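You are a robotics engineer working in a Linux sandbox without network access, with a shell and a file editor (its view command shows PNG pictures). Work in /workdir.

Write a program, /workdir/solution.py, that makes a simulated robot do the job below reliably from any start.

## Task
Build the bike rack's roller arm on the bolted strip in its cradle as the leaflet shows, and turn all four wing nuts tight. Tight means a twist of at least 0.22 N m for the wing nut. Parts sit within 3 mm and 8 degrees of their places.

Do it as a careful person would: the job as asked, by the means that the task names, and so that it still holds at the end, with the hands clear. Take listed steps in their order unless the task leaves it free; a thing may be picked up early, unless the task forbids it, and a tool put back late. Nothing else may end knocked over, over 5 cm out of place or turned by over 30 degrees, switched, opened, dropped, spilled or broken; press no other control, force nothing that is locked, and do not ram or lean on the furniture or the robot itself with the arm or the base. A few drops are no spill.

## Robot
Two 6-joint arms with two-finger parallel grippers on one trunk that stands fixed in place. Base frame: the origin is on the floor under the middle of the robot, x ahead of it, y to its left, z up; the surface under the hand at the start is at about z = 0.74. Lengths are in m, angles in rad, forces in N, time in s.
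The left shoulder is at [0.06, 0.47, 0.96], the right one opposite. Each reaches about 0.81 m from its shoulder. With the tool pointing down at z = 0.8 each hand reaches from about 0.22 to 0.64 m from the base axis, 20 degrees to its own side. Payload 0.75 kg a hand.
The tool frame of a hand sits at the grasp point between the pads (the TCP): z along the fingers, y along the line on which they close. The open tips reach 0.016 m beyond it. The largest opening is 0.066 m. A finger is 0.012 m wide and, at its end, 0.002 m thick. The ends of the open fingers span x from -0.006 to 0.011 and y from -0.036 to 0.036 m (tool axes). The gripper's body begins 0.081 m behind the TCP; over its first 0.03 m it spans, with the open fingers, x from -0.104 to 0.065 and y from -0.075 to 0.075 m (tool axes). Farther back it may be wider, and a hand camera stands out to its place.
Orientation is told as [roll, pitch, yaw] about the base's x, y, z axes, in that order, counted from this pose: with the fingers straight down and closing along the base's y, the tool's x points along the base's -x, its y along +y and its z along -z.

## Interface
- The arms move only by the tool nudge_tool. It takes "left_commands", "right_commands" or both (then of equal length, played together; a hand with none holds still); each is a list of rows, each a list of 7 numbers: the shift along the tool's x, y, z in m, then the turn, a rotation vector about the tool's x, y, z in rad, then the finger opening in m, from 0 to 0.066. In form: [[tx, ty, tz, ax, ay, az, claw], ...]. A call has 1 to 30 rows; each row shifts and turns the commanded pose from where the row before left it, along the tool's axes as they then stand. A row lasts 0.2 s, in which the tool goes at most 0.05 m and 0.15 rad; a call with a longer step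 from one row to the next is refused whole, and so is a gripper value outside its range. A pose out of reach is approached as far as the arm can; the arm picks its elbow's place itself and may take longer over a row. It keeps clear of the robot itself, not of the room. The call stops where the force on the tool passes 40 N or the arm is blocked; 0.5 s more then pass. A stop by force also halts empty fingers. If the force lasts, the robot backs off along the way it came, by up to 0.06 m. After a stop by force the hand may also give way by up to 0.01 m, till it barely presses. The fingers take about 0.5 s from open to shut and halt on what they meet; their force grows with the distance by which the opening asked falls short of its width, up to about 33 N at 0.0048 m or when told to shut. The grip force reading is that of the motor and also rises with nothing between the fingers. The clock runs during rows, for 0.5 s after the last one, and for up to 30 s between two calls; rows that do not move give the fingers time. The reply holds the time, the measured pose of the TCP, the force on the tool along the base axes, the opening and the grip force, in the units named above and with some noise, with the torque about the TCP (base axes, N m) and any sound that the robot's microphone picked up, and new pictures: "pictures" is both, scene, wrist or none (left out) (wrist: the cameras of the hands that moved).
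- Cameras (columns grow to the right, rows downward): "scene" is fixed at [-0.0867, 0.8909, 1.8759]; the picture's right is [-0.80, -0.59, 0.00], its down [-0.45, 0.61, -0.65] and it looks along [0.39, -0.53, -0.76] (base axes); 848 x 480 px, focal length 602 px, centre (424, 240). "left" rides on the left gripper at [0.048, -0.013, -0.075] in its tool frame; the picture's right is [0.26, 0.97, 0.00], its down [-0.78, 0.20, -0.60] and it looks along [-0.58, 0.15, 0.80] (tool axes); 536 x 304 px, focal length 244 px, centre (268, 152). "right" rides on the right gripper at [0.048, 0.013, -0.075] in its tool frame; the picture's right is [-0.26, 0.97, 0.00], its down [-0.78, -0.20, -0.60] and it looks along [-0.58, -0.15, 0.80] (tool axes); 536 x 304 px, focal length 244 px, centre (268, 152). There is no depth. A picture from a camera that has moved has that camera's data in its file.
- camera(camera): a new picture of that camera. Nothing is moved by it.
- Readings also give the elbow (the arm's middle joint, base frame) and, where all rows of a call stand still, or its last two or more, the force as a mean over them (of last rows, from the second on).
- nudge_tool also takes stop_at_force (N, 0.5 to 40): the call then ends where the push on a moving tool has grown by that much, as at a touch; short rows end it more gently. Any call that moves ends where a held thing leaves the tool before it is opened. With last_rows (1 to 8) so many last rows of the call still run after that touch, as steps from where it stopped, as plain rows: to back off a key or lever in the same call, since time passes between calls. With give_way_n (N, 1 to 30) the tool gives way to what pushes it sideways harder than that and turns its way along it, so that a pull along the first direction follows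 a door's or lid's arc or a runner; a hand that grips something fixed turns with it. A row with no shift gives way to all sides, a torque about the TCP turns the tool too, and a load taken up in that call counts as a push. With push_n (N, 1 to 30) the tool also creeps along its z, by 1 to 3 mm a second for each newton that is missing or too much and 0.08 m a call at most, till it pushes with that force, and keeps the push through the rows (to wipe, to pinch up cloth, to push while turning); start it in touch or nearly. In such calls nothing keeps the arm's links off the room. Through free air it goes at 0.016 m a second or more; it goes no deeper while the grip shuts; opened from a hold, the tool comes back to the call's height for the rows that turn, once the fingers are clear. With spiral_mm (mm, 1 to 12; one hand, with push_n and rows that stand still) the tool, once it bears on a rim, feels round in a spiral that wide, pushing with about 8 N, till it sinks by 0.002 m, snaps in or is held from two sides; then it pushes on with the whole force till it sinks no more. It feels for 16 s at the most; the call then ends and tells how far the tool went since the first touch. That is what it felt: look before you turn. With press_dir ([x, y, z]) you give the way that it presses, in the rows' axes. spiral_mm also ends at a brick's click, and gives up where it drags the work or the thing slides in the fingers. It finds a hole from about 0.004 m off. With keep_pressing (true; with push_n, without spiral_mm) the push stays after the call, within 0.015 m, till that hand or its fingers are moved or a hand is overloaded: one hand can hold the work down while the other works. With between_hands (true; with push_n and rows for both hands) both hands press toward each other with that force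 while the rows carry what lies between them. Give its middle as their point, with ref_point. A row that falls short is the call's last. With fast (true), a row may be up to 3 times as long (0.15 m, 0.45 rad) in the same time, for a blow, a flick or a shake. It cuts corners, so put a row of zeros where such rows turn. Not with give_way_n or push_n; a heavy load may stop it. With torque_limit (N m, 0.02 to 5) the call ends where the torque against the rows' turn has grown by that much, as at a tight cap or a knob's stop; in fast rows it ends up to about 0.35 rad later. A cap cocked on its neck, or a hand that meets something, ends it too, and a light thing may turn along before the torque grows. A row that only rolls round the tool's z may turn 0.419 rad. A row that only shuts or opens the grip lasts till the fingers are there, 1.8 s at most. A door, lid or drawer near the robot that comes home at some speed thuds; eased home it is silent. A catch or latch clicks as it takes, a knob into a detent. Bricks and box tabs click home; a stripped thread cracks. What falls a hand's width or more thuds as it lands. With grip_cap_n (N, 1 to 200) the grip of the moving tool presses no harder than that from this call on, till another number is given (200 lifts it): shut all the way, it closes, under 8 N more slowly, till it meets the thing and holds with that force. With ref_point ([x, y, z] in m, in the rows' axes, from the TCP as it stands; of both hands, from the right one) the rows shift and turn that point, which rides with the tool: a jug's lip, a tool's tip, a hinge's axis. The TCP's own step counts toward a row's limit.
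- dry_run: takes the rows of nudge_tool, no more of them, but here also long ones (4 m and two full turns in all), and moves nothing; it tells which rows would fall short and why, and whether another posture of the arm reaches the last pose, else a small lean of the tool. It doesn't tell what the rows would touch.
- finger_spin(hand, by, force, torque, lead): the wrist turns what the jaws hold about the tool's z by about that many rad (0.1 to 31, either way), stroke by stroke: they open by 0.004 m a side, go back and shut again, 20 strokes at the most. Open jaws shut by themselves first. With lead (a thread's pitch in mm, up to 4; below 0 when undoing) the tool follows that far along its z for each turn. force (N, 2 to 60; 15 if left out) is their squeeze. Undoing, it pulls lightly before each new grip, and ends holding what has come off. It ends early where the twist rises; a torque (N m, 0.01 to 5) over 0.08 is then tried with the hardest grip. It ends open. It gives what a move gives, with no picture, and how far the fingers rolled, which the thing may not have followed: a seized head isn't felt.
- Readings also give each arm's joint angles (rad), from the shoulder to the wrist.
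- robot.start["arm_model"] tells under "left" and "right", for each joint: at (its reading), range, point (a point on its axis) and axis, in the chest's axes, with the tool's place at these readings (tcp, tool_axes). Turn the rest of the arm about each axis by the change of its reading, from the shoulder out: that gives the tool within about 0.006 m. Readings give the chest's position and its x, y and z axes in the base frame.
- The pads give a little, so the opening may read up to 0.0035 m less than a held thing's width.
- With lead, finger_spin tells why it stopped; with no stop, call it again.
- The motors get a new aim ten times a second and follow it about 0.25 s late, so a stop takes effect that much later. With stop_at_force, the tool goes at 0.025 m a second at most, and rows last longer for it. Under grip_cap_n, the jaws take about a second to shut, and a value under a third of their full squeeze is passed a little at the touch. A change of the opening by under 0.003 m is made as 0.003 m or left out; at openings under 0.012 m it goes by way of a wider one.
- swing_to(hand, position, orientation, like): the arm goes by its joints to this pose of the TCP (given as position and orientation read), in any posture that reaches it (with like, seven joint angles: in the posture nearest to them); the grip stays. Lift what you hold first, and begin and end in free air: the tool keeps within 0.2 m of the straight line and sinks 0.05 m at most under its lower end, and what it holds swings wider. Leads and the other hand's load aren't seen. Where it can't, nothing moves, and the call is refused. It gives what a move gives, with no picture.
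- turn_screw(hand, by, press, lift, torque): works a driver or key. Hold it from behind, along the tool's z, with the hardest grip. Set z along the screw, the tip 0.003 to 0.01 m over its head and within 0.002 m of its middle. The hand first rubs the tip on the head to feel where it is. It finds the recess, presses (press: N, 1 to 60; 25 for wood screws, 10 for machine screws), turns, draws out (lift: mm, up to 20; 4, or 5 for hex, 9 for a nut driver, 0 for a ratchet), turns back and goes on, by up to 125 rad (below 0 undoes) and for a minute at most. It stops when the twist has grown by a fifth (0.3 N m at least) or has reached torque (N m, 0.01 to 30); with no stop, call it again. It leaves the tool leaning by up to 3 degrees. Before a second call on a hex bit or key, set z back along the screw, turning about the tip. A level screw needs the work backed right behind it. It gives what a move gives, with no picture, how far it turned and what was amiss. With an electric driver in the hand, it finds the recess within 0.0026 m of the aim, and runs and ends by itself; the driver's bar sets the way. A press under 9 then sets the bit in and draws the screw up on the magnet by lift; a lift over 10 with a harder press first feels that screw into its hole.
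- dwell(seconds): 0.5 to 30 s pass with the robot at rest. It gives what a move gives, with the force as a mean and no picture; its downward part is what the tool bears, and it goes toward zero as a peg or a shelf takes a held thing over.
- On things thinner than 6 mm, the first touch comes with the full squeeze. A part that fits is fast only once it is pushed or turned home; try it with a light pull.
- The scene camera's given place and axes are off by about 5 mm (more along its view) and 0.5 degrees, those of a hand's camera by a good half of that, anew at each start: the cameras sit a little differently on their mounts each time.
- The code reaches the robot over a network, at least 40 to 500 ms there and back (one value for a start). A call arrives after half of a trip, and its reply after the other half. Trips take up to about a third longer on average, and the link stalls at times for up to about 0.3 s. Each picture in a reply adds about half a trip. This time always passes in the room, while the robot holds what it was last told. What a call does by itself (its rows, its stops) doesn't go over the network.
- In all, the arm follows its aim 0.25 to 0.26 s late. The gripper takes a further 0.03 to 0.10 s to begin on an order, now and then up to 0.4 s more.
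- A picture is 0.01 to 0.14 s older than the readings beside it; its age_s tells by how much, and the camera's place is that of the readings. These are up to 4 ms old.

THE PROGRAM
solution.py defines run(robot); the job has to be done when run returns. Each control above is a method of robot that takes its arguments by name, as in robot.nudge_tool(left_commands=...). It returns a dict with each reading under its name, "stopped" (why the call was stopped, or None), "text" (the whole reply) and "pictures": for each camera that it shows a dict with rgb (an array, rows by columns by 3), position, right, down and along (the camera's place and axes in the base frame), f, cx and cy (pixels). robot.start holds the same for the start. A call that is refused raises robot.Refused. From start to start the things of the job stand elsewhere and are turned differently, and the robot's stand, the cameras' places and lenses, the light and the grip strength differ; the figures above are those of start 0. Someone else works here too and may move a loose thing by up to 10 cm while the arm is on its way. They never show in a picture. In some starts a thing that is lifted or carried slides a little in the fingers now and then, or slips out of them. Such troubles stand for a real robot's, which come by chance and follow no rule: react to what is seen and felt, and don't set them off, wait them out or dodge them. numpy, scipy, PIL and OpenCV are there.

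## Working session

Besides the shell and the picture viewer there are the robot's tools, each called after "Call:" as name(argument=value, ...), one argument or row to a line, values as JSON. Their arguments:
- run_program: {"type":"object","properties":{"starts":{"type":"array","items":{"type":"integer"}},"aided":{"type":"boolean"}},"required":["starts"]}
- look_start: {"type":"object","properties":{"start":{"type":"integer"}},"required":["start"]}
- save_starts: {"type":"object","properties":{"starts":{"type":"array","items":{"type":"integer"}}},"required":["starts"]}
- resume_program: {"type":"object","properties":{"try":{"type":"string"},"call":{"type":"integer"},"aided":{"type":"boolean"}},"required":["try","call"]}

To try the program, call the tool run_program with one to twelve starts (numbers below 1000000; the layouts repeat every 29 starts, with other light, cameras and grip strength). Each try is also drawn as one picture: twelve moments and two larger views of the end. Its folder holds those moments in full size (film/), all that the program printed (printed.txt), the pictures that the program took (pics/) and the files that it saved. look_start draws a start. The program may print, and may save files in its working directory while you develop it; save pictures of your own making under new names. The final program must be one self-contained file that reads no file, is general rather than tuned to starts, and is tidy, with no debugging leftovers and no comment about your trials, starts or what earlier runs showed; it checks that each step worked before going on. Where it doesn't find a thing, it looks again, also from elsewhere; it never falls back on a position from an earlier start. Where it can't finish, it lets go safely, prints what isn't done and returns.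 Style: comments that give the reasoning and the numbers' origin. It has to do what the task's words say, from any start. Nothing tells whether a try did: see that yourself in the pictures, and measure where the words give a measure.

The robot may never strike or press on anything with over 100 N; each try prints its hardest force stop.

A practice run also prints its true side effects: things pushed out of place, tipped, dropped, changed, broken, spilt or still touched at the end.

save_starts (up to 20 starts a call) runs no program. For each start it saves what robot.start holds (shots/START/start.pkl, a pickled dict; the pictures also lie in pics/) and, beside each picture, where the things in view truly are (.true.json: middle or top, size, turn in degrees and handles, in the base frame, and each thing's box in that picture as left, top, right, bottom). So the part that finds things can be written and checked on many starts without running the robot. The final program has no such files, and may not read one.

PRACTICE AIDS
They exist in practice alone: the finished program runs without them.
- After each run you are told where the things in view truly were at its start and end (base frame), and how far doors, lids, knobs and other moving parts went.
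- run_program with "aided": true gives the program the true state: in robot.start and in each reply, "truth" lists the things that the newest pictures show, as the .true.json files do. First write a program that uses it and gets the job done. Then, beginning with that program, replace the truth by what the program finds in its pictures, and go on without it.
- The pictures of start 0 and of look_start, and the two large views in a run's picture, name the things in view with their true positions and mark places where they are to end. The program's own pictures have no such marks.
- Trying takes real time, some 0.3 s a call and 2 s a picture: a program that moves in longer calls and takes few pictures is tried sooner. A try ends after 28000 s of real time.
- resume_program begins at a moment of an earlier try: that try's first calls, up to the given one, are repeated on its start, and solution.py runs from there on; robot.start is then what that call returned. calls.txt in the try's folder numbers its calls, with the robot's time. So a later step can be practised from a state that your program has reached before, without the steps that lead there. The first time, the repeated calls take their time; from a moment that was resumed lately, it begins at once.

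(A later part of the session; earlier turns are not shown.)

```bash
cd /workdir; cat src/11_work.py
```

```text
# ---------------------------------------------------------------- taking parts and setting them on bolts

SUPPLY = {WASHER: 4, ROLLER: 2, SHORT: 2, PULLEY: 1, LONG: 1, NUT: 4}
APPROACH = 0.045        # the last look at a part is from this far short of the grasp
GENTLE = 10             # N
SIDES = np.array([far * heading(angle) for far in (0.03, 0.042) for angle in np.arange(12) * np.pi / 6])


def upright(pose):
    """The pose turned about its own place until its z is plumb, with the same end up."""
    return Pose(pose.p, axes(np.sign(pose.z[2] + 1e-9) * UP, pose.R[:, 1]) if abs(pose.R[2, 1]) < 0.9 else axes(UP, np.cross(UP, pose.R[:, 0])))


def yaw_of(pose):
    return np.arctan2(pose.R[1, 0], pose.R[0, 0])


class Fitter:
    """The steps with single parts. Each one looks before it acts and checks afterward."""

    def __init__(self, world):
        self.world = world
        self.cradle_lost = False

    def make_way(self, arm):
        for other in self.world.arms:
            if other is not arm:
                self.world.park(other)

    def tour(self, arm, sights, distance):
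        """Views of points, each with the hand's facing and tilt. Those that the arm can't take safely are left out."""
        world, views = self.world, []
        self.make_way(arm)
        for point, facing, tilt in sights:
            pose = look_pose(arm, point, facing, distance, tilt, lowest=0.82)
            if pose and world.clearance(arm, pose[None], OPEN)[0] > 0.02:
                arm.opening = OPEN
                world.go(arm, pose)
                views.append(look(arm))
        return views

    def settle(self, part):
        """Takes out what a fit adds to a part that plainly stands or lies on the table or a board."""
        pose = part.pose
        if abs(pose.z[2]) > 0.99:
            pose = upright(pose)
        elif abs(pose.z[2]) < 0.1:
            pose = Pose(pose.p, axes(pose.z * [1, 1, 0], pose.R[:, 1]))
        skin = pose.out(part.kind.skin)
        under = (skin[:, 2] - self.world.floor(skin)).min()
        part.pose = pose.shifted(-under * UP) if under < 0.0025 else pose
        return part

    def find(self, kind, views, middle, reach):
        """Adds the parts of a kind that these views show and that aren't known yet."""
        world = self.world
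        if views:
            world.bench.adjust(views, (4, 2), (CRADLE, LEFT_BOARD, RIGHT_BOARD), arms=False, moved=())
            wanted = dict.fromkeys(SUPPLY, 0) | {kind: self.missing(kind)}
            world.loose += map(self.settle, Search(world, views).parts(wanted, middle, reach, world.loose))

    def missing(self, kind):
        return SUPPLY[kind] - sum(part.kind is kind for part in self.world.loose + sum(self.world.stacks, []))

    def seek_near(self, kind, point):
        """Looks round a place where a part was last seen."""
        arm = min(self.world.arms, key=lambda arm: norm(arm.shoulder - point))
        sights = [(np.r_[point[:2] + (x, y), 0.755], facing, 0) for x, y, facing in
                  ((-0.07, 0, 0), (0.05, 0, 0), (0, 0.05, -1.2 * arm.sign), (0, -0.05, 0.9 * arm.sign))]
        self.find(kind, self.tour(arm, sights, 0.25), point, (0.15, 0.15))

    def seek_everywhere(self, kind, round_number=1):
        """Looks all over the table; each round does so with the hand turned otherwise."""
        middle = self.world.cradle.pose.p
        for arm in self.world.arms:
            if self.missing(kind):
                sights = [(middle + (x, arm.sign * y, 0.755), -0.6 * arm.sign * ((k + round_number) % 3), 0) for k, y in enumerate((0.56, 0.44, 0.32, 0.2, 0.06))
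                          for x in (-0.17, -0.06, 0.06, 0.17)[::1 - 2 * (k % 2)]]
                self.find(kind, self.tour(arm, sights, 0.25), middle + (0, 0.33 * arm.sign, 0), (0.27, 0.36))

    def find_strip(self, pose, other):
        """Finds a strip within 0.14 m of its last pose, apart from the other strip: in a map of the pale wood, then by its edges.
        Gives its pose and the views."""
        last, other = (np.r_[known.p[:2], yaw_of(known)] for known in (pose, other))
        views = [view for arm in self.world.arms for view in self.tour(
            arm, [(pose.p + (x, arm.sign * y, 0), facing * arm.sign, 0.1) for x, y, facing in ((-0.03, 0.3, 0), (0.03, 0.24, -1.2), (0, 0.07, 0))], 0.3)]
        pale = mosaic(views, View.pale, pose.p[2] + STRIP[2] / 2) * (beyond(last, STRIP) < 0.14) * (beyond(other, STRIP) > 0.005)
        x, y, yaw = best_rectangle(pale, STRIP, last[2] + np.arange(-0.6, 0.61, 0.015))
        fit = Fit(Body(STRIP_SHAPE, Pose((x, y, pose.p[2]), about(2, yaw))), views,
                  [slide(0.005, np.eye(3)), twist(0.02, np.eye(3))], sum(self.world.stacks, []))
        dbg("strip found", share=fit.share, count=fit.count, was=pose, now=fit.pose)
        if fit.share < 0.35:
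            raise Trouble("a strip is not to be seen")
        return fit.pose, views

    def find_cradle(self):
        """Finds the loose cradle anew, after it may have been pushed."""
        world = self.world
        last = world.bolted.pose.shifted(((BUILT_TOP if world.strip_on else STRIP_TOP) - STRIP[2] / 2) * UP)
        found, views = self.find_strip(last, Pose() if world.strip_on else world.top_strip.pose)
        world.move_cradle(found.p - last.p, yaw_of(found) - yaw_of(last), last.p)
        # The stacks may hide the strip's ends. Its place along its length shows better in what stands on it and round it.
        frame = world.bolted.pose
        stacked = [Solid(frame.into(part.pose.out(solid.corners))) for part in sum(world.stacks, []) for solid in part.shape.solids]
        marks = Shape(stacked + BOLTED_SHAPE.solids[1:] + fixture_shape(CRADLE, ["stop"]), spacing=0.004)
        fits = [Fit(Body(marks, frame @ Pose((0, y, 0))), views, [slide(0.002)], [world.top_strip], 100, 2) for y in np.arange(-0.06, 0.061, 0.006)]
        dbg("cradle", shares=[fit.share for fit in fits], off=max(fits, key=lambda fit: fit.share).pose.p - frame.p)
        world.move_cradle(max(fits, key=lambda fit: fit.share).pose.p - frame.p, 0, frame.p)
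        self.cradle_lost = False

    def recognise(self, part, view):
        """Fits a loose part to a close view. Tells whether it is there."""
        kind, search = part.kind, Search(self.world, [view])
        others = [other for other in self.world.loose if other is not part and norm(other.pose.p - part.pose.p) < 0.1]
        unsure = [slide(0.003), slide(0.0007, [UP]), twist(0.12), twist(0.06, np.eye(3)[:2])]
        fits = [Fit(part, [view], unsure, others)]
        if kind is NUT or search.judge(kind, fits[0], [view]) < 0.5:        # it may lie otherwise than was thought
            rival = Search(self.world, [view] + part.views).part_at(kind, part.pose.p, others)
            fits += [Fit(rival, [view], unsure, others)] if rival else []
        # Steel mirrors the table at some angles; from this close, a good outline is proof enough.
        scores = [max(search.judge(kind, fit, [view]), fit.share - 0.2) - 0.03 * k for k, fit in enumerate(fits)]
        dbg("recognise", kind.name, scores=scores, shares=[fit.share for fit in fits], was=part.pose, now=[fit.pose for fit in fits])
        if max(scores) > 0.3:
            part.pose, part.views = fits[np.argmax(scores)].pose, [view] + part.views[:3]
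            self.settle(part)
        return max(scores) > 0.3

    def check(self, part, view):
        """Whether a loose part is still there; if not, it is sought nearby."""
        if self.recognise(part, view):
            return True
        self.world.loose.remove(part)
        self.seek_near(part.kind, part.pose.p)
        return False

    def take(self, move):
        """Picks a part up. Tells False if it turned out to lie otherwise, so that a new plan is needed."""
        world, part, arm, hands = self.world, move.part, move.arm, Hands(move.arm)
        planned, opening = part.pose @ move.grasp, opening_for(move.width)
        approach = backed(planned, APPROACH)
        self.make_way(arm)
        hands.grip(OPEN if world.clearance(arm, approach[None], OPEN)[0] > 0.008 else opening)
        world.go(arm, approach)
        if not self.check(part, look(arm)):
            return False
        tool = part.pose @ move.grasp
        if norm(tool.p - planned.p) > 0.005 or norm(turn_vector(tool.R @ planned.R.T)) > 0.2:
            part.failures += 0.1
            return False
        # Fingers that have missed a part were most likely too high.
        tool = world.on_floor(tool.shifted(-0.002 * (part.failures >= 1) * UP), opening)[0]
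        part.failures += 1
        hands.grip(opening)
        hands.creep([tool], tool.z)
        if world.on_floor(tool.shifted(-0.0015 * UP), opening)[1] > 0:      # the arm's height is unsure by that much
            hands.touch_down()
        off = tool.into(arm.pose.p)
        dbg("at grasp", off=off, tool=tool)
        if norm(off) > 0.005:
            hands.line([approach])
            raise Trouble(f"the fingers met something on their way to a {part.kind.name}")
        # A lying nut offers the pads only the thin edges of its wings, and the full squeeze would flip it out.
        hands.grip(0, GENTLE if part.kind is NUT and move.stop else 200)
        dbg("closed", width=arm.width, expected=move.width)
        # The pads give by up to 3.5 mm; an eight-sided part is 3 mm wider over its corners; a wing may turn flat between them.
        width = arm.width
        if not (EMPTY if move.width == WING_WIDTH else move.width - 0.0045) < width < move.width + 0.004:
            hands.grip(opening)
            hands.line([approach])
            raise Trouble(f"the fingers closed to {width:.4f} m on a {part.kind.name}")
        world.loose.remove(part)
        held = arm.pose.inv() @ part.pose
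        arm.held = Part(part.kind, Pose(held.p * [1, 0, 1] + move.grasp.inv().p * [0, 1, 0], move.grasp.R.T))
        arm.held.failures, arm.held.stops = part.failures - 1, part.stops
        hands.shift(0.012 * UP, 0.006)
        hands.shift(0.03 * UP)
        return True

    def fit_held(self, arm, view, size=1.0):
        """Finds how the part sits in the fingers, and tells whether it shows there. They centre it and square it
        to their faces; it may slide and swivel between them."""
        held, tool = arm.held, view.tool
        body, (x, y, z) = Body(held.shape, tool @ held.pose), tool.R.T
        unsure = [slide(0.003 * size, [x, z]), slide(0.0004, [y]), twist(0.13 * size, [y]), twist(0.03, [x, z])]
        if held.kind in STRIP_ENDS.values():      # both hands keep it level, but it may roll between the fingers
            x, y, z = body.pose.R.T
            unsure = [slide(0.003 * size, [y, z]), slide(0.0015 * size, [x]), twist(0.1 * size, [y]), twist(0.015, [x, z])]
        if held.kind.sides < 12:
            unsure.append(twist(0.15 * size, [body.pose.z]))
        fit = Fit(body, [view], unsure)
        dbg("held", held.kind.name, share=fit.share, count=fit.count, was=held.pose, now=tool.inv() @ fit.pose)
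        if fit.share > 0.35:
            held.pose = tool.inv() @ fit.pose
        return fit.share > 0.35 or (size < 2.5 and self.fit_held(arm, view, 2.5))

    def see_held(self, arm, size=1.0):
        view = look(arm)
        if not self.fit_held(arm, view, size):
            raise Trouble(f"the {arm.held.kind.name} does not sit in the fingers as it should")
        return view

    def hiding(self, view):
        """What may stand between the camera and a bolt."""
        held = view.arm.held
        return sum(self.world.stacks, []) + ([Body(held.shape, view.tool @ held.pose)] if held else [])

    def fit_site(self, index, view, guess, size):
        """Fits a bolt and the strip round it to a view, close to a guess."""
        unsure = [slide(size), slide(size, [UP]), twist(6 * size, np.eye(3)[:2]), twist(10 * size)]
        return Fit(Body(BOLT_SITES[self.world.strip_on][index], guess), [view], unsure, self.hiding(view))

    def fit_bolt(self, index, view):
        """How surely (up to 1) a view shows a bolt within 12 mm of where it is thought to be, and the pose of its top.
        The strip's long edges fit anywhere along it, so the bolt's end is sought first, on its own."""
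        guess = self.world.bolt(index)

        def fit_end(pose, size):
            fit = Fit(Body(BOLT_ENDS[self.world.strip_on], pose), [view], [slide(size), slide(0.3 * size, [UP])], self.hiding(view), 200, 2)
            # The thread and the holes have edges too, but the flat end is of a more even shade.
            uneven = ramp(sample(view.light, view.project(fit.pose.out(BOLT_FACE))).std(), 0.04, 0.3)
            return fit.share * min(fit.count / 45, 1) * (1 - 0.35 * uneven), fit.pose

        steps = np.linspace(-0.012, 0.012, 7)
        ends = sorted((fit_end(guess.shifted([x, y, 0]), 0.0017) for x in steps for y in steps), key=lambda end: -end[0])
        sites = [self.fit_site(index, view, Pose((*pose.p[:2], guess.p[2]), guess.R), 0.0012) for pose in [guess] + [end[1] for end in ends[:4]]]
        scores = np.array([0.7 * fit_end(site.pose, 0.0002)[0] + 0.3 * site.share for site in sites])
        # The arm's errors explain 2 mm; a place farther off needs better proof.
        best = np.argmax(scores - 0.15 * ramp(norm([site.pose.p - guess.p for site in sites]), 0.002, 0.005))
        dbg("bolt", index, score=scores[best], share=sites[best].share, count=sites[best].count, was=guess, now=sites[best].pose)
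        return scores[best], sites[best].pose

    def see_bolt(self, index, view):
        score, bolt = self.fit_bolt(index, view)
        if score > 0.55:
            self.world.note_bolt(index, bolt.p)
        return bolt if score > (0.3 if norm(bolt.p - self.world.bolt(index).p) < 0.004 else 0.45) else None

    def bolt_in_sight(self, arm, tool, index):
        """How well the upper end of a bolt shows from a tool pose, past the fingers and what they hold. Its tip counts most."""
        camera, depths = tool @ arm.true_mount(), np.array([0, 0, 0.003, 0.007, 0.013, 0.02])
        points = (self.world.bolt(index).p - depths[:, None, None] * UP + 0.008 * heading(np.arange(6) * np.pi / 3)).reshape(-1, 3)
        local = camera.into(points)
        seen = (np.abs(local[:, :2]) < local[:, 2:] * [1.0, 0.58]).all(1)
        for body in (Body(arm.held.shape, tool @ arm.held.pose), Body(fingers_shape(round(arm.width, 3)), tool)):
            seen &= ~body.hides(camera.p, points)
        return seen.mean() - norm(local[0])

    def glimpse_bolt(self, hands, tools, which, index, used):
        """Right over a bolt, the part hides its end. So the hands step aside from these poses, for one of them to see it.
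        `used` keeps a cost for each side, so that every look is from another."""
        world, arm = self.world, hands.arms[which]
        carried = [world.top_strip] * (len(tools) > 1)
        score = np.array([self.bolt_in_sight(arm, tools[which].shifted(side), index) for side in SIDES]) - 2 * norm(SIDES) - used
        for holder, tool in zip(hands.arms, tools):
            aside = tool.shifted(SIDES - 0.002 * UP)
            score[(holder.room(aside) < -0.03) | (world.clearance(holder, aside, holder.width, holder.held, carried) < 0.005)] -= 10
        side = SIDES[score.argmax()]
        used += 0.25 * (norm(SIDES - side) < 0.02)
        if carried:
            hands.line([tool.shifted(side) for tool in tools], 0.015)
        else:
            world.go(arm, tools[0].shifted(side))
        return self.see_bolt(index, self.see_held(arm))

    def thread(self, hands, indices, tool_axes):
        """Brings the hole under each hand over its bolt and presses it on. Gives the bolts' poses as the hands see them,
        and how far the part has gone on."""
        world, arms, kind = self.world, hands.arms, hands.arms[0].held.kind
        bolts = [world.bolt(index) for index in indices]
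        # As it begins to sink, the arm drifts ahead by a millimetre or so. The aim allows for that, and more after a miss.
        leads = np.tile([-0.0006, 0, 0], (len(arms), 1))

        def over(height, shifts=0 * leads):
            """The tools' poses with the part upright, its underside this high over the bolt's tip."""
            return [upright(Pose(bolt.p + shift + (BOLT_TIP - BOLT_TOP + height + kind.length / 2) * UP, turned @ arm.held.pose.R))
                    @ arm.held.pose.inv() for arm, bolt, turned, shift in zip(arms, bolts, tool_axes, shifts)]

        def offsets(bolts):
            return np.array([(arm.pose @ arm.held.pose).p - bolt.p for arm, bolt in zip(arms, bolts)])

        def measure():
            """How far the part's underside is below the tips (0 if it is beside one or askew), and each hole's offset."""
            for arm in arms:
                self.see_held(arm)
            offs, tilt = offsets(bolts), max(angle_between(arm.pose.R @ arm.held.pose.z, UP) for arm in arms)
            depth = BOLT_TIP - BOLT_TOP + kind.length / 2 - offs[:, 2].max()
            dbg("pressed", kind.name, depth=depth, off=offs, tilt=tilt)
            return depth * (norm(offs[:, :2]).max() < 0.005 and tilt < 0.25), offs * [1, 1, 0]

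        used, unseen = np.zeros((len(arms), len(SIDES))), 0
        for attempt in range(7):
            seen = [self.glimpse_bolt(hands, over(0.018), k, index, used[k]) for k, index in enumerate(indices)]
            # The top strip's holes are as far apart as the bolts, so along it both hands must see the same offset.
            dbg("glimpse", spread=1e3 * np.ptp(offsets(seen) @ world.bolted.pose.R[:, 1]) if all(seen) else -1)
            if not all(seen) or np.ptp(offsets(seen) @ world.bolted.pose.R[:, 1]) > 0.004:
                unseen += 1
                self.cradle_lost = unseen > 2
                if self.cradle_lost:
                    raise Trouble("a bolt is not to be seen where it was")
                continue
            bolts = seen
            hands.line(over(0.018), 0.012)
            hands.creep(over(0.008), -UP)
            fits = [self.fit_site(index, self.see_held(arm, 0.4), bolt, 0.0006) for arm, index, bolt in zip(arms, indices, bolts)]
            dbg("second", share=[fit.share for fit in fits], off=[fit.pose.p - bolt.p for fit, bolt in zip(fits, bolts)])
            bolts = [fit.pose if fit.share > 0.5 else bolt for fit, bolt in zip(fits, bolts)]
            hands.creep(over(0.003), -UP)
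            dbg("before", off=offsets(bolts))
            # A part that misses stops within 2 mm of the tip's height; a nut that fits, 5 to 8 mm under it. In between,
            # the hole's rim is on the tip's flank, and a further push takes it on. Pushed hard, a nut spins out of the fingers.
            push, least, most = (0.013, 0.0045, 0.0095) if kind is NUT else (0.015, 0.0055, 0.03)
            hands.press(push, over(0.003, leads))
            depth, offs = measure()
            if 0.002 < depth < least and (len(arms) == 1 or norm(offs).max() < 0.0015):
                hands.press(push - 0.009, [pose.shifted(-0.5 * off) for pose, off in zip(hands.poses, offs)])
                depth, offs = measure()
            if least < depth < most:
                return bolts, depth
            leads = np.clip(leads - 0.2 * offs, -0.002, 0.002)
            hands.shift(0.028 * UP, 0.008)
        raise Trouble(f"the {kind.name} does not go onto its bolt")

    def set_on(self, arm, index):
        """Threads the held part on a bolt, lowers it and lets go."""
        world, held, hands, kind = self.world, arm.held, Hands(arm), arm.held.kind
        ends = [held.pose] + [held.pose @ Pose(R=about(0, np.pi))] * (kind is not NUT)
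        settings = [Planner(world, kind, index).setting(arm, end.inv()) for end in ends]
        end = np.argmin([setting[0] for setting in settings])
        cost, tool_axes, lowest = settings[end]
        if cost == NO_WAY:
            raise Trouble(f"the {kind.name} sits in the fingers so that it can't be set on its bolt")
        held.pose = ends[end]
        (bolt,), depth = self.thread(hands, [index], [tool_axes])
        if BOLT_TIP - depth > lowest + 0.003 and kind is not NUT:
            short = hands.lower(BOLT_TIP - depth - lowest - 0.001)
            dbg("lowered", off=short)
        turned = arm.pose.R @ held.pose.R
        arm.held = None
        hands.grip(opening_for(kind.width))
        self.rise(arm, bolt.p[2] + (0.026 if kind is NUT else 0.018))
        hands.grip(OPEN)
        if not self.is_seated(kind, index, look(arm), bolt, [turned]) and not self.seek_on_bolt(kind, index):
            raise Trouble(f"the {kind.name} is not to be seen on its bolt")

    def rise(self, arm, height):
        """Straight up, until the fingertips are at this height."""
        for _ in range(3):
            rise = height - arm.pose.out(hand_points(arm, arm.width)[0])[:, 2].min()
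            if rise > 0.003:
                Hands(arm).shift(rise * UP, 0.015)

    def fit_nut(self, index, guess, views, height, lean):
        """How surely some views show a nut on a bolt (0: not at all), and its pose. `height` and `lean` tell how unsure those are."""
        world, best, pose = self.world, 0, guess
        unsure = [slide(0.0015), slide(height, [UP]), twist(0.2), twist(lean, np.eye(3)[:2])]
        yaws, pivot = np.arange(9) * np.pi / 9, np.r_[guess.p[:2], STRIP_TOP - STRIP[2]]
        # The bolted strip can rock in its cradle by 0.1 rad. Sought that widely, the wings also fit the strip's edges,
        # so such a fit needs a higher score.
        for rocks, turns, least in (([0], [0], 0.45), ([0], yaws[1:], 0.5), ((-0.1, -0.066, -0.033, 0.033, 0.066, 0.1), yaws, 0.6)):
            starts = [guess.turned(yaw * UP).turned(rock * world.bolted.pose.R[:, 1], pivot) for yaw in turns for rock in rocks]
            fit = max((Fit(Part(NUT, start), views, unsure, [world.bolted]) for start in starts), key=lambda fit: fit.share)
            score = nut_score(fit, views) * (abs(fit.pose.p[2] - guess.p[2]) < 0.005)
            dbg("nut", index, len(views), share=fit.share, score=score, was=guess, now=fit.pose, height=fit.pose.out(NUT_FOOT)[2] - BUILT_TOP)
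            if score > max(least, best + 0.04):
                best, pose = score, fit.pose
            if best > 0.6:
                world.note_bolt(index, pose.out(NUT_FOOT))
                break
        return best, pose

    def is_seated(self, kind, index, view, bolt, turns):
        """Whether a view shows such a part, turned in one of these ways, as the next one on a bolt. If so, it is noted."""
        world = self.world
        place = bolt.p + (world.seat(index, kind) + kind.length / 2 - BOLT_TOP) * UP
        starts = [upright(Pose(place, turned)) for turned in turns]
        if kind is NUT:         # it sits loosely on the thread's start until it is turned, and may lean
            score, pose = self.fit_nut(index, starts[0], [view], 0.002, 0.1)
            seated, place = score > 0.52, np.r_[pose.p[:2], place[2]]
        else:
            unsure = [slide(0.001), slide(0.002, [UP]), twist(0.15), twist(0.02, np.eye(3)[:2])]
            fit = max((Fit(Part(kind, start), [view], unsure, world.stacks[index] + [world.bolted]) for start in starts), key=lambda fit: fit.share)
            dbg("seat", kind.name, share=fit.share, count=fit.count, was=Pose(place, fit.pose.R), now=fit.pose)
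            seated, pose = fit.share > 0.4 and abs(fit.pose.p[2] - place[2]) < 0.004, fit.pose
        if seated:
            world.stacks[index].append(Part(kind, Pose(place, pose.R)))
        return seated

    def seek_on_bolt(self, kind, index):
        """Looks from other sides whether such a part is the next one on a bolt."""
        bolt = self.world.bolt(index)
        arm = min(self.world.arms, key=lambda arm: norm(arm.shoulder - bolt.p))
        point = np.r_[bolt.p[:2], self.world.seat(index, kind) + kind.length / 2]
        turns = about(2, np.arange(0, 2 * np.pi / kind.sides, 0.3))
        views = self.tour(arm, [(point, facing * arm.sign, 0.15) for facing in (0, -1.2)], 0.17)
        return any(self.is_seated(kind, index, view, self.see_bolt(index, view) or bolt, turns) for view in views)

    def put_down(self, arm, stop):
        """Lays the held part on the table, and looks how it has come to lie."""
        world, held, hands = self.world, arm.held, Hands(arm)
        kind, opening = held.kind, opening_for(arm.width + 0.002)
        tool = stop @ held.pose.inv()
        world.go(arm, tool.shifted(0.03 * UP))
        # A pinched nut may have swivelled beyond telling. No harm: the soft arm feels the table.
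        self.fit_held(arm, look(arm))
        # The tool keeps its planned axes and sinks until the part or a fingertip is on the table.
        tool = world.on_floor(resting(kind, stop.p * [1, 1, 0] + TABLE * UP, tool.R @ held.pose.R) @ held.pose.inv(), opening)[0]
        hands.creep([tool.shifted(0.004 * UP)], -UP)
        hands.press(0.005)
        pose = arm.pose @ held.pose
        arm.held = None
        hands.grip(opening)
        if kind is NUT and pose.z[2] > 0.72:
            pose = upright(Pose(pose.out(NUT_FOOT) - NUT_FOOT, pose.R))
        part = Part(kind, resting(kind, pose.p * [1, 1, 0] + TABLE * UP, pose.R))
        part.failures, part.stops = held.failures, held.stops + 1
        world.loose.append(part)
        hands.line([backed(arm.pose, APPROACH).shifted(0.005 * UP)], 0.015)
        hands.grip(OPEN)
        self.check(part, look(arm))

    def empty(self, arm):
        """Lays what a hand holds on the free table. Tells whether it held anything."""
        held = arm.held
        if arm.holds():
            self.rise(arm, max(arm.pose.p[2], TABLE + 0.04))
            stop = any_stop(self.world, arm, held.kind, held.pose.inv())
            if stop is None:
                raise Trouble(f"there is no free place for the {held.kind.name}")
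            held.failures += 0.5
            self.put_down(arm, stop)
            return True
        if arm.opening == 0:
            Hands(arm).grip(opening_for(arm.width))
        self.rise(arm, arm.pose.p[2] + 0.01)
        return False

    def recover(self, arm, kind, index):
        """After trouble, empties the hand and finds out where the part is now."""
        last = arm.pose.p
        if not self.empty(arm) and self.missing(kind):
            if norm((last - self.world.bolt(index).p)[:2]) > 0.03 or not self.seek_on_bolt(kind, index):
                self.seek_near(kind, last)

    def bring(self, kind, index):
        """Gets a part of this kind onto a bolt."""
        world, count, arm = self.world, len(self.world.stacks[index]), None
        searches = 0
        for attempt in range(20):
            try:
                if arm:
                    self.recover(arm, kind, index)
                if self.cradle_lost:
                    self.find_cradle()
                    if self.missing(kind):
                        self.seek_on_bolt(kind, index)
                if len(world.stacks[index]) > count:
                    return
                arm, move = None, Planner(world, kind, index).plan([part for part in world.loose if part.kind is kind])
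                if move.part is None:
                    searches += 1
                    if searches > 3:
                        break
                    world.loose = [part for part in world.loose if part.kind is not kind]
                    self.seek_everywhere(kind, searches)
                    # A part that is nowhere on the table may be on the bolt after all, and this elsewhere than was thought.
                    self.cradle_lost = not any(part.kind is kind for part in world.loose)
                    continue
                dbg("move", kind.name, index, move.arm.side, cost=move.cost, at=move.part.pose, stop=move.stop, tool=move.part.pose @ move.grasp)
                arm = move.arm
                if self.take(move):
                    if move.stop:
                        self.put_down(arm, move.stop)
                    else:
                        self.set_on(arm, index)
                        return
                arm = None
            except Trouble as trouble:
                print(f"Trying again: {trouble}.")
                dbg("trouble", str(trouble))
        raise Trouble(f"no {kind.name} could be brought onto bolt {index + 1}")
```

```bash
cd /workdir; cat src/09_plan.py; cat src/08_world.py
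```

```text
# ---------------------------------------------------------------- choosing grasps

PAD_X = 0.003           # the middle of the fingertips, along the tool's x
NO_WAY = np.inf         # the cost of what can't be done
PUT_DOWN = 1.2          # the cost of putting a part down on the way; a grasp without any drawback costs 0
RESCUE = 4.5            # the cost of pinching a nut by one wing, which takes two more moves
WING_WIDTH = 0.01


def opening_for(width):
    return min(width + 0.012, OPEN)


def lean_of(poses):
    return angle_between(poses.z, -UP)


def pad_margin(points):
    """How far inside a fingertip's outline points of the tool's axes lie."""
    x, back = points[..., 0], 0.0157 - points[..., 2]
    return np.min([back, 0.008 + 0.2 * back - x, x + 0.0016 + 0.36 * back], 0)


def wing_cost(grasps):
    """The more of both wing tips the pads cover, the firmer a nut sits in them."""
    tips = [[x, way * 0.0193, z] for way in (1, -1) for x in (-0.001, 0.001) for z in np.linspace(0.002, 0.008, 5)]
    covered = ramp(pad_margin(grasps.inv().out(tips)), -0.0005, 0.002).reshape(-1, 2, 10).mean(2).min(1)
    return np.where(covered > 0.3, 2 * (1 - covered) ** 2 + 0.5 * np.abs(grasps.R[:, 0, 1]), NO_WAY)


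def reach_cost(arm, poses, rise):
    """What it costs an arm to work at these poses and to rise from them: nothing while its joints are well inside their limits."""
    low, high = (arm.inverse(poses.shifted(height * UP)) - arm.error[:6] for height in (0, rise))
    room = np.minimum(joint_room(low), joint_room(high) + 0.08)
    smooth = np.abs(high - low)[..., 3] < 0.9
    return np.where((room > 0.02) & smooth, 4 * np.maximum(0.22 - room, 0), NO_WAY)


def table_cost(arm, tools):
    """The same for poses near the table, where upright fingers that close level are best."""
    cost = reach_cost(arm, tools, 0.1) + 0.8 * lean_of(tools) ** 2 + 2 * tools.R[..., 2, 1] ** 2
    return np.where(arm.room(backed(tools, 0.045)) > 0, cost, NO_WAY)


def resting(kind, foot, turned):
    """The pose of a part with these axes that touches a level surface, its middle over a point of it."""
    return Pose(foot - (kind.shape.corners @ turned[2]).min() * UP, turned)


def any_stop(world, arm, kind, grasp):
    """A pose on the free table for a part in this grasp, with the fingers about upright. None if there is none."""
    turned = TOOL_DOWN @ grasp.R.T
    if kind is NUT:         # on its foot, if a lean of the hand gets it there
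        leaning = about(1, np.linspace(-0.7, 0.7, 9)) @ turned
        turned = leaning[leaning[:, 2, 2].argmax()] if leaning[:, 2, 2].max() > 0.85 else turned
    else:                   # on its end or on its side, whichever is nearer
        z = turned[:, 2]
        turned = axes(z * ([0, 0, 1] if abs(z[2]) > 0.6 else [1, 1, 0]), turned[:, 1])
    stops = [resting(kind, foot, about(2, yaw) @ turned) for foot in world.free_spots(0.05) for yaw in np.arange(8) * np.pi / 4]
    # A lying nut is taken from its wings' side, so these should point sideways, to the nearer shoulder.
    cost = np.array([table_cost(arm, stop @ grasp) + abs(norm(stop.p - arm.shoulder) - 0.47)
                     - (kind is NUT) * stop.z[1] * np.sign(stop.p[1]) for stop in stops])
    clear = (stops[k] for k in np.argsort(cost) if cost[k] < NO_WAY
             and world.clearance(arm, (stops[k] @ grasp).shifted(0.01 * UP)[None], opening_for(kind.width))[0] > 0.004)
    return next(clear, None)


class Grasps:
    """All ways to hold a kind of part, as tool poses in the part's axes. The fingers always close across the
    hole's axis, so that the hole stays free; a nut is held by its wing tips. A `style` is a lean of the fingers
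    against that axis with a place of the pads on the part. Turns of the part multiply each style."""

    def __init__(self, kind):
        end = kind.length / 2
        # A hold: the height on the part, the place on the pads (the tool's x and z) that meets it there, and a cost.
        if kind is NUT:
            holds = [(0.005, PAD_X + x, z, 0.0) for x in (-0.0025, 0, 0.0025) for z in (0.0125, 0.0095, 0.0065)]
        elif end < 0.01:
            holds = [(0.0, PAD_X, 0.0135, 0.3), (0.0, PAD_X, 0.0105, 0.0)]
        else:
            upper = max(end - 0.014, 0.003)
            holds = [(upper, PAD_X, 0.002, 0.0), (upper, PAD_X, 0.008, 0.15), (upper, PAD_X, 0.012, 0.7), (end - 0.008, PAD_X, 0.008, 0.35)]
        lean, height, x, z, cost = np.array([(a, *hold) for a in np.radians(np.arange(-120, 121, 7.5)) for hold in holds]).T
        tool = about(1, -lean) @ TOOL_DOWN
        self.styles = Pose(height[:, None] * UP - apply(tool, np.c_[x, 0 * x, z]), tool)
        if kind is NUT:     # lying on one wing, a nut is askew by 18 degrees; friction holds it so
            turns = about(2, np.add.outer([0, np.pi], [-0.3, -0.15, 0, 0.15, 0.3]).ravel())
        else:
            turns = about(2, np.linspace(0, 2 * np.pi, 8 if kind.sides == 8 else 36, endpoint=False))
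            turns = np.vstack([turns, about(0, np.pi) @ turns])
        self.style, which = (index.ravel() for index in np.indices((len(lean), len(turns))))
        self.turn = turns[which]
        self.poses = Pose(np.zeros(3), self.turn) @ self.styles[self.style]
        self.cost = cost[self.style]


GRASPS = {kind: Grasps(kind) for kind in (WASHER, ROLLER, PULLEY, SHORT, LONG, NUT)}


class Move:
    """A part with the arm that takes it, the grasp (the tool's pose in the part's axes), the width that the fingers
    close on, and the pose at which it is put down (None: on the bolt)."""

    def __init__(self, cost, part=None, arm=None, grasp=None, width=None, stop=None):
        self.cost, self.part, self.arm, self.grasp, self.width, self.stop = cost, part, arm, grasp, width, stop


class Planner:
    """Weighs the ways to get a part of one kind from where it lies onto a bolt."""

    def __init__(self, world, kind, index):
        self.world, self.kind, self.index, self.grasps = world, kind, index, GRASPS[kind]
        self.style_cost = functools.cache(lambda arm, style: self.setting(arm, self.grasps.styles[style], 4)[0])
        self.least_cost = functools.cache(lambda arm: self.hovers(arm, self.grasps.styles[:, None])[1].min(1))

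    def options(self, arm, pose):
        """The grasps that an arm can reach on a part lying at this pose: their numbers, the tool's poses, and a first cost."""
        index = np.flatnonzero(self.grasps.poses.z @ pose.R[2] < -0.5)
        tools, short = self.world.on_floor(pose @ self.grasps.poses[index], opening_for(self.kind.width))
        cost = table_cost(arm, tools) + self.grasps.cost[index] + (wing_cost(pose.inv() @ tools) if self.kind is NUT else 300 * short)
        good = (cost < NO_WAY) & (short < (0.004 if self.kind is NUT else 0.001))
        return index[good], tools[good], cost[good]

    @staticmethod
    def doubt(part, count):
        """Random costs for so many grasps on a part that has been missed before, so that the same one isn't tried for ever."""
        return np.random.default_rng(int(10 * part.failures)).uniform(0, min(int(part.failures), 2), count)

    def hovers(self, arm, grasp):
        """The tool poses that hold the part over the bolt, all round it, with a first cost for each."""
        bolt = self.world.bolt(self.index).p
        tools = Pose((*bolt[:2], BOLT_TIP + self.kind.length / 2), about(2, np.arange(48) * np.pi / 24)) @ grasp
        # The camera has to look down at the strip to tell where the bolt is. A nut needs the best of views, as it sits on the tip only.
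        sight = (tools.R @ arm.mount.z)[..., 2]
        cost = reach_cost(arm, tools.shifted(-0.008 * UP), 0.045) + 0.35 * lean_of(tools) ** 2 + 4 * np.maximum(sight + 0.35, 0)
        return tools, np.where((self.kind is NUT) & (lean_of(tools) > 0.7), NO_WAY, cost)

    def setting(self, arm, grasp, tries=8):
        """The best way to set the part, held by this grasp, on the bolt: its cost, the tool's axes, and the height
        to which the part's underside can be lowered."""
        world, kind = self.world, self.kind
        seat = world.seat(self.index, kind)
        tools, cost = self.hovers(arm, grasp)
        drops = np.linspace(0, BOLT_TIP - seat, int((BOLT_TIP - seat) / 0.007) + 2)
        best = (NO_WAY, None, None)
        for k in np.argsort(cost)[:2 * tries:2]:
            if cost[k] >= best[0]:
                break
            down = tools[k].shifted(-drops[:, None] * UP)
            gap = np.minimum(world.clearance(arm, down, opening_for(kind.width)), world.clearance(arm, down, kind.width))
            free = np.logical_and.accumulate((gap > 0.003) & (arm.room(down) > 0)).sum()
            if free and drops[free - 1] >= min(0.018, drops[-1]):
                fall = drops[-1] - drops[free - 1]
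                total = cost[k] + 15 * max(fall - 0.02, 0)
                if total < best[0]:
                    best = (total, tools.R[k], seat + fall)
        return best

    def crowding(self, arm, part, tools, width):
        """The cost of what stands near the hand at these poses on a part, and on its way to them."""
        world, wide = self.world, opening_for(width)
        cost = np.where(world.clearance(arm, tools, wide, but=[part]) > -0.0005, 0.0, NO_WAY)
        # The fingertips may touch the table. With the hand 4 mm higher, what is left near it stands beside it.
        lifted = tools.shifted(0.004 * UP)
        gap = np.full(len(cost), 0.01)
        for poses, opening, but in ((lifted, wide, []), (lifted, width, [part]), (backed(lifted, 0.015), wide, []),
                                    (backed(lifted, 0.04), wide, []), (lifted.shifted(0.02 * UP), wide, [part])):
            live = np.flatnonzero((cost < NO_WAY) & (gap > 0.0012))
            if len(live):
                gap[live] = np.minimum(gap[live], world.clearance(arm, poses[live], opening, but=but))
        return np.where(gap > 0.0012, cost + 250 * np.maximum(0.004 - gap, 0), NO_WAY)

    def direct(self, arm, part, limit):
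        """The cheapest grasp on a part that also sets it on the bolt. The dear checks are made in order of promise."""
        index, tools, cost = self.options(arm, part.pose)
        style, cost = self.grasps.style[index], cost + self.doubt(part, len(cost))
        bound = cost + self.least_cost(arm)[style]
        order, best = np.argsort(bound), Move(limit)
        for first in range(0, min(len(order), 800), 20):
            batch = order[first:first + 20]
            batch = batch[bound[batch] < best.cost]
            if len(batch) == 0:
                break
            for k, crowded in zip(batch, self.crowding(arm, part, tools[batch], self.kind.width)):
                if bound[k] + crowded < best.cost and cost[k] + crowded + self.style_cost(arm, style[k]) < best.cost:
                    best = Move(cost[k] + crowded + self.style_cost(arm, style[k]), part, arm, part.pose.inv() @ tools[k], self.kind.width)
        return best

    def onward(self, pose):
        """A first cost of taking the part from this pose to the bolt."""
        options = [(arm, *self.options(arm, pose)) for arm in self.world.arms]
        return min((cost + self.least_cost(arm)[self.grasps.style[index]]).min(initial=NO_WAY) for arm, index, _, cost in options)

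    def stops(self):
        """Poses on the free table at which a part can be put down, with the cost of going on from there."""
        kind, stops = self.kind, []
        yaws = about(2, np.arange(12) * np.pi / 6)
        for foot in self.world.free_spots(kind.shape.radius * 0.6 + 0.035):
            if kind is NUT:
                # A nut's weight is so low that it falls onto its foot from a tilt of up to 45 degrees.
                onward = min(self.onward(resting(kind, foot, yaw)) for yaw in yaws[:6:2])
                stops += [(onward + extra, resting(kind, foot, yaw @ about(1, tilt)))
                          for yaw in yaws for tilt, extra in ((0, 0), (0.25, 0.05), (0.45, 0.3), (0.6, 0.9))]
            else:
                turns = [yaws[0]] + [yaw @ about(0, np.pi / 2) for yaw in yaws[:6] if kind.length > kind.width]
                stops += [(self.onward(pose), pose) for pose in (resting(kind, foot, turned) for turned in turns)]
        return sorted(stops, key=lambda stop: stop[0])

    def detour(self, arm, part, limit):
        """The cheapest move of a part to a place on the table from which the job goes on well."""
        kind, grasps, best = self.kind, self.grasps, Move(limit)
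        index, tools, cost = self.options(arm, part.pose)
        cost += self.doubt(part, len(cost))
        few = np.argsort(cost)[:500]
        if len(few) == 0:
            return best
        cost[few] += self.crowding(arm, part, tools[few], kind.width)
        # Only the style matters for putting down, so the cheapest grasp of each will do.
        pick, pick_cost = np.zeros(len(grasps.styles.p), int), np.full(len(grasps.styles.p), NO_WAY)
        for k in few[np.argsort(-cost[few])]:
            pick[grasps.style[index[k]]], pick_cost[grasps.style[index[k]]] = k, cost[k] + PUT_DOWN
        for onward, pose in self.stops:
            if onward + pick_cost.min() >= best.cost:
                break
            down, down_tools, down_cost = self.options(arm, pose)
            # Putting down needs less care than taking, so it counts half.
            total = onward + pick_cost[grasps.style[down]] + 0.5 * down_cost
            batch = np.argsort(total)[:12]
            batch = batch[total[batch] < best.cost]
            if len(batch):
                total = total[batch] + 0.5 * self.crowding(arm, Part(kind, pose), down_tools[batch].shifted(0.002 * UP), kind.width)
                if total.min() < best.cost:
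                    put = down[batch[total.argmin()]]
                    take = pick[grasps.style[put]]
                    best = Move(total.min(), part, arm, part.pose.inv() @ tools[take], kind.width,
                                pose @ Pose(R=grasps.turn[put] @ grasps.turn[index[take]].T))
        return best

    def rescue(self, arm, nut, limit):
        """A nut that lies against a peg or a board's edge can't be taken by its wing tips. It is pinched across
        one wing and laid on the free table. (Its hub is no good for that: a finger would wedge between the wings.)"""
        world, best = self.world, Move(limit)
        leans = np.radians(np.arange(-40, 41, 10))
        for way in (1, -1) if self.kind is NUT else ():
            point, along = nut.pose.out((0, way * 0.0133, 0.0012)), nut.pose.R @ (0, way * 0.56, 0.83)
            level = axes(-UP, np.outer([1, -1], np.cross(UP, along)))
            turns = (level[:, None, None] @ about(1, leans)[:, None] @ about(0, leans[2:-2])).reshape(-1, 3, 3)
            pads = [[PAD_X + x, 0, z] for x in (-0.002, 0, 0.002) for z in (0.01, 0.013)]
            tools = Pose(np.vstack([point - apply(turns, pad) for pad in pads]), np.vstack([turns] * len(pads)))
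            tools = world.on_floor(tools, opening_for(WING_WIDTH))[0]
            cost = RESCUE + table_cost(arm, tools) + 250 * np.maximum(0.004 - pad_margin(tools.inv().out([point])[:, 0]), 0)
            few = np.argsort(cost)[:120]
            cost = cost[few] + self.crowding(arm, nut, tools[few], WING_WIDTH) + self.doubt(nut, len(few))
            if cost.min() < best.cost:
                best = Move(cost.min(), nut, arm, nut.pose.inv() @ tools[few[cost.argmin()]], WING_WIDTH)
        if best.part:
            best.stop = any_stop(world, arm, NUT, best.grasp)
        return best if best.stop else Move(limit)

    def plan(self, parts):
        """Chooses one of these parts, an arm and a grasp. If no arm can bring it to the bolt well in one go,
        it also chooses a pose on the table at which the part is to be put down first."""
        best = Move(NO_WAY)
        for way, least in ((self.direct, 0), (self.detour, PUT_DOWN), (self.rescue, RESCUE)):
            for part, arm in sorted(((part, arm) for part in parts for arm in self.world.arms),
                                    key=lambda pair: norm(pair[0].pose.p - pair[1].shoulder)):
                extra = part.failures + (1.5 * part.stops if least else 0)
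                if best.cost > least + extra:
                    move = way(arm, part, best.cost - extra)
                    if move.part:
                        best, move.cost = move, move.cost + extra
        return best


# ---------------------------------------------------------------- the world and moves through it

def hand_skin():
    """Points all over one finger (shut, on the +y side) and over the rest of the left hand, in the tool's axes."""
    blade, knuckle = (Solid(hull) for hull in finger_hulls(0)[:2])
    fine, coarse = blade.skin(0.0035), blade.skin(0.008)
    finger = np.vstack([fine[fine[:, 2] > -0.008], coarse[coarse[:, 2] <= -0.008], knuckle.skin(0.011)])
    rail = box((-0.026, 0.026), (-0.075, 0.075), (-0.1, -0.079))
    bracket = box((-0.106, -0.028), (-0.024, 0.024), (-0.135, -0.095))
    camera = box((0.026, 0.065), (-0.025, -0.001), (-0.095, -0.068))
    body = np.vstack([solid.skin(0.011) for solid in (rail, bracket, camera)] + [prism(0.042, -0.23, -0.11, 12).skin(0.025)])
    return finger, body


FINGER_SKIN, PALM_SKIN = hand_skin()
SAFE_HEIGHT = 0.915         # above this, nothing but the leaflet is in the way


def hand_points(arm, opening, held=None):
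    """The hand's points, and the margin for each: none at the fingertips, 7 mm where the model is rough."""
    finger = FINGER_SKIN + [0, opening / 2, 0]
    points = np.vstack([finger, finger * [1, -1, 1], PALM_SKIN * [1, arm.sign, 1]])
    margin = np.interp(points[:, 2], [-0.08, -0.04, 0.005], [0.007, 0.004, 0.0])
    if held is None:
        return points, margin
    return np.vstack([points, held.pose.out(held.kind.skin)]), np.r_[margin, np.zeros(len(held.kind.skin))]


@functools.cache
def fingers_shape(width):
    return Shape([Solid(hull) for hull in finger_hulls(width)], spacing=1)


def backed(pose, distance):
    """A tool pose drawn back along its fingers."""
    return pose.shifted(-np.asarray(distance)[..., None] * pose.z)


def parking(arm):
    """Out of the other arm's way, near its own shoulder."""
    return Pose((0.25, 0.45 * arm.sign, 1.05), TOOL_DOWN)


class World:
    """What is known to stand where."""

    def __init__(self, arms, bench):
        self.arms, self.bench = arms, bench
        self.bolted = Body(BOLTED_SHAPE, bench.frame(CRADLE))
        self.cradle = Body(CRADLE_SHAPE, bench.frame(CRADLE))
        self.rest = Body(REST_SHAPE, bench.frame(SPARE))
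        self.top_strip = Body(STRIP_SHAPE, bench.frame(SPARE).shifted([0, 0, 0.7685]))
        self.boards = [Body(shape, bench.frame(board)) for shape, board in zip(BOARD_SHAPES, (LEFT_BOARD, RIGHT_BOARD))]
        self.others = [Body(STAND_SHAPE, Pose())]
        self.loose = []
        self.stacks = [[] for _ in BOLT_Y]
        self.strip_on = False

    def bodies(self, but=()):
        found = [self.bolted, self.cradle, self.rest, self.top_strip] + self.boards + self.others + self.loose + sum(self.stacks, [])
        return [body for body in found if body not in but]

    def bolt(self, index):
        """The pose of a bolt's top."""
        return self.bolted.pose @ Pose((0, BOLT_Y[index], BOLT_TOP))

    def move_cradle(self, shift, yaw, pivot):
        """Notes that the cradle has moved, with all that it carries."""
        for body in [self.bolted, self.cradle] + sum(self.stacks, []) + [self.top_strip] * self.strip_on:
            body.pose = body.pose.turned(yaw * UP, pivot).shifted(shift * [1, 1, 0])

    def note_bolt(self, index, point):
        """Follows the loose cradle where a bolt is seen farther off than the arms' errors explain.
        A push on an end bolt swings it about its other end."""
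        known = self.bolt(index).p
        if norm((point - known)[:2]) > 0.004:
            self.move_cradle(point - known, (known - point)[0] / (2 * BOLT_Y[index]) if index in STRIP_ENDS else 0, known)

    def seat(self, index, kind):
        """The height at which the next part's underside comes to rest. A nut first rests on the thread's start, 7 mm under the tip."""
        return BOLT_TIP - 0.007 if kind is NUT else STRIP_TOP + sum(part.kind.length for part in self.stacks[index])

    def floor(self, points):
        """The height of the table or board under points."""
        on_board = np.any([(np.abs(board.pose.into(points)[..., :2]) < (0.14, 0.0625)).all(-1) for board in self.boards], 0)
        return np.where(on_board, BOARD_TOP, TABLE)

    def on_floor(self, tools, opening):
        """Tool poses raised until no fingertip is in the table or a board, and by how much."""
        tips = tools.out([[x, way * (opening / 2 + y), 0.016] for x in (-0.0016, 0.008) for y in (0, 0.0028) for way in (1, -1)])
        rise = np.maximum((self.floor(tips) - tips[..., 2]).max(-1), 0)
        return tools.shifted(rise[..., None] * UP), rise

    def free_spots(self, room):
        """Points of the table in front of the cradle with this much room round them."""
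        points = self.cradle.pose.out([[x, y, TABLE] for x in (-0.11, -0.16) for y in np.arange(-0.3, 0.31, 0.05)])
        return points[np.min([body.gap(points + 0.005 * UP, 0.1) for body in self.bodies()], 0) > room]

    def clearance(self, arm, poses, opening, held=None, but=(), also=(), cap=0.03):
        """For each tool pose, the least distance between the hand (with what it holds) and anything else."""
        points, margin = hand_points(arm, opening, held)
        flat = poses.out(points).reshape(-1, 3)
        gap = np.minimum(flat[:, 2] - TABLE, cap)
        for body in self.bodies(but) + list(also):
            gap = np.minimum(gap, body.gap(flat, cap))
        return (gap.reshape(-1, len(points)) - margin).min(1)

    def is_clear(self, arm, path):
        """Whether a path of motor angles keeps 15 mm from everything, or at least draws away from tight ends."""
        fine = np.vstack([np.linspace(a, b, 3, endpoint=False) for a, b in zip(path[:-1], path[1:])] + [path[-1:]])
        poses = arm.true_pose(fine)
        gaps = self.clearance(arm, poses, arm.width, arm.held, also=[Body(HAND_BULK, other.pose) for other in self.arms if other is not arm])
        gone = np.r_[0, np.cumsum(norm(np.diff(poses.p, axis=0)))]
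        wanted = np.minimum(np.minimum(gaps[0] + 0.2 * gone, gaps[-1] + 0.2 * (gone[-1] - gone)), 0.015)
        return (gaps > wanted - 0.002).all()

    def raised(self, arm, pose, height):
        """The motor angles along the straight way up from a pose, until the whole hand is at this height."""
        rise = max(height - pose.out(hand_points(arm, arm.width, arm.held)[0])[:, 2].min(), 0)
        heights = np.linspace(0, rise, int(rise / 0.025) + 2)
        return np.clip(arm.motors_for(pose.shifted(heights[:, None] * UP)), JOINT_LOW - 0.04, JOINT_HIGH + 0.04)

    def way(self, arm, goal):
        """The legs of the lowest clear way to a pose: directly, or up, across and down."""
        direct = arm.joint_path(arm.q, arm.motors_for(goal))
        if self.is_clear(arm, np.vstack([arm.q, direct])):
            return [direct]
        for height, pull in [(0.81, 0), (0.85, 0)] + [(SAFE_HEIGHT, pull) for pull in np.arange(0, 0.91, 0.15)]:
            up, down = self.raised(arm, arm.pose, height), self.raised(arm, goal, height)[::-1]
            # Leaning the shoulder back lifts the hand; the bend fades out toward both ends.
            across = np.linspace(up[-1], down[0], len(arm.joint_path(up[-1], down[0])) + 1 + int(20 * pull))
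            across[:, 1] = np.maximum(across[:, 1] - pull * np.sin(np.linspace(0, np.pi, len(across))) ** 0.7, JOINT_LOW[1])
            if self.is_clear(arm, across):
                return [leg[1:] for leg in (up, across, down) if np.abs(leg[-1] - leg[0]).max() > 1e-3]
        raise Trouble("no clear way for the arm")

    def go(self, arm, goal):
        """Takes the tool to a pose. A long leg may end a centimetre off, so the last step starts from fresh readings."""
        *legs, last = self.way(arm, goal)
        for leg in filter(len, legs + [last[:-1], last[-1:]]):
            arm.follow(leg)
        dbg("arrived", off=arm.pose.p - goal.p)

    def park(self, arm):
        if norm(arm.pose.p - parking(arm).p) > 0.04:
            self.go(arm, parking(arm))
```

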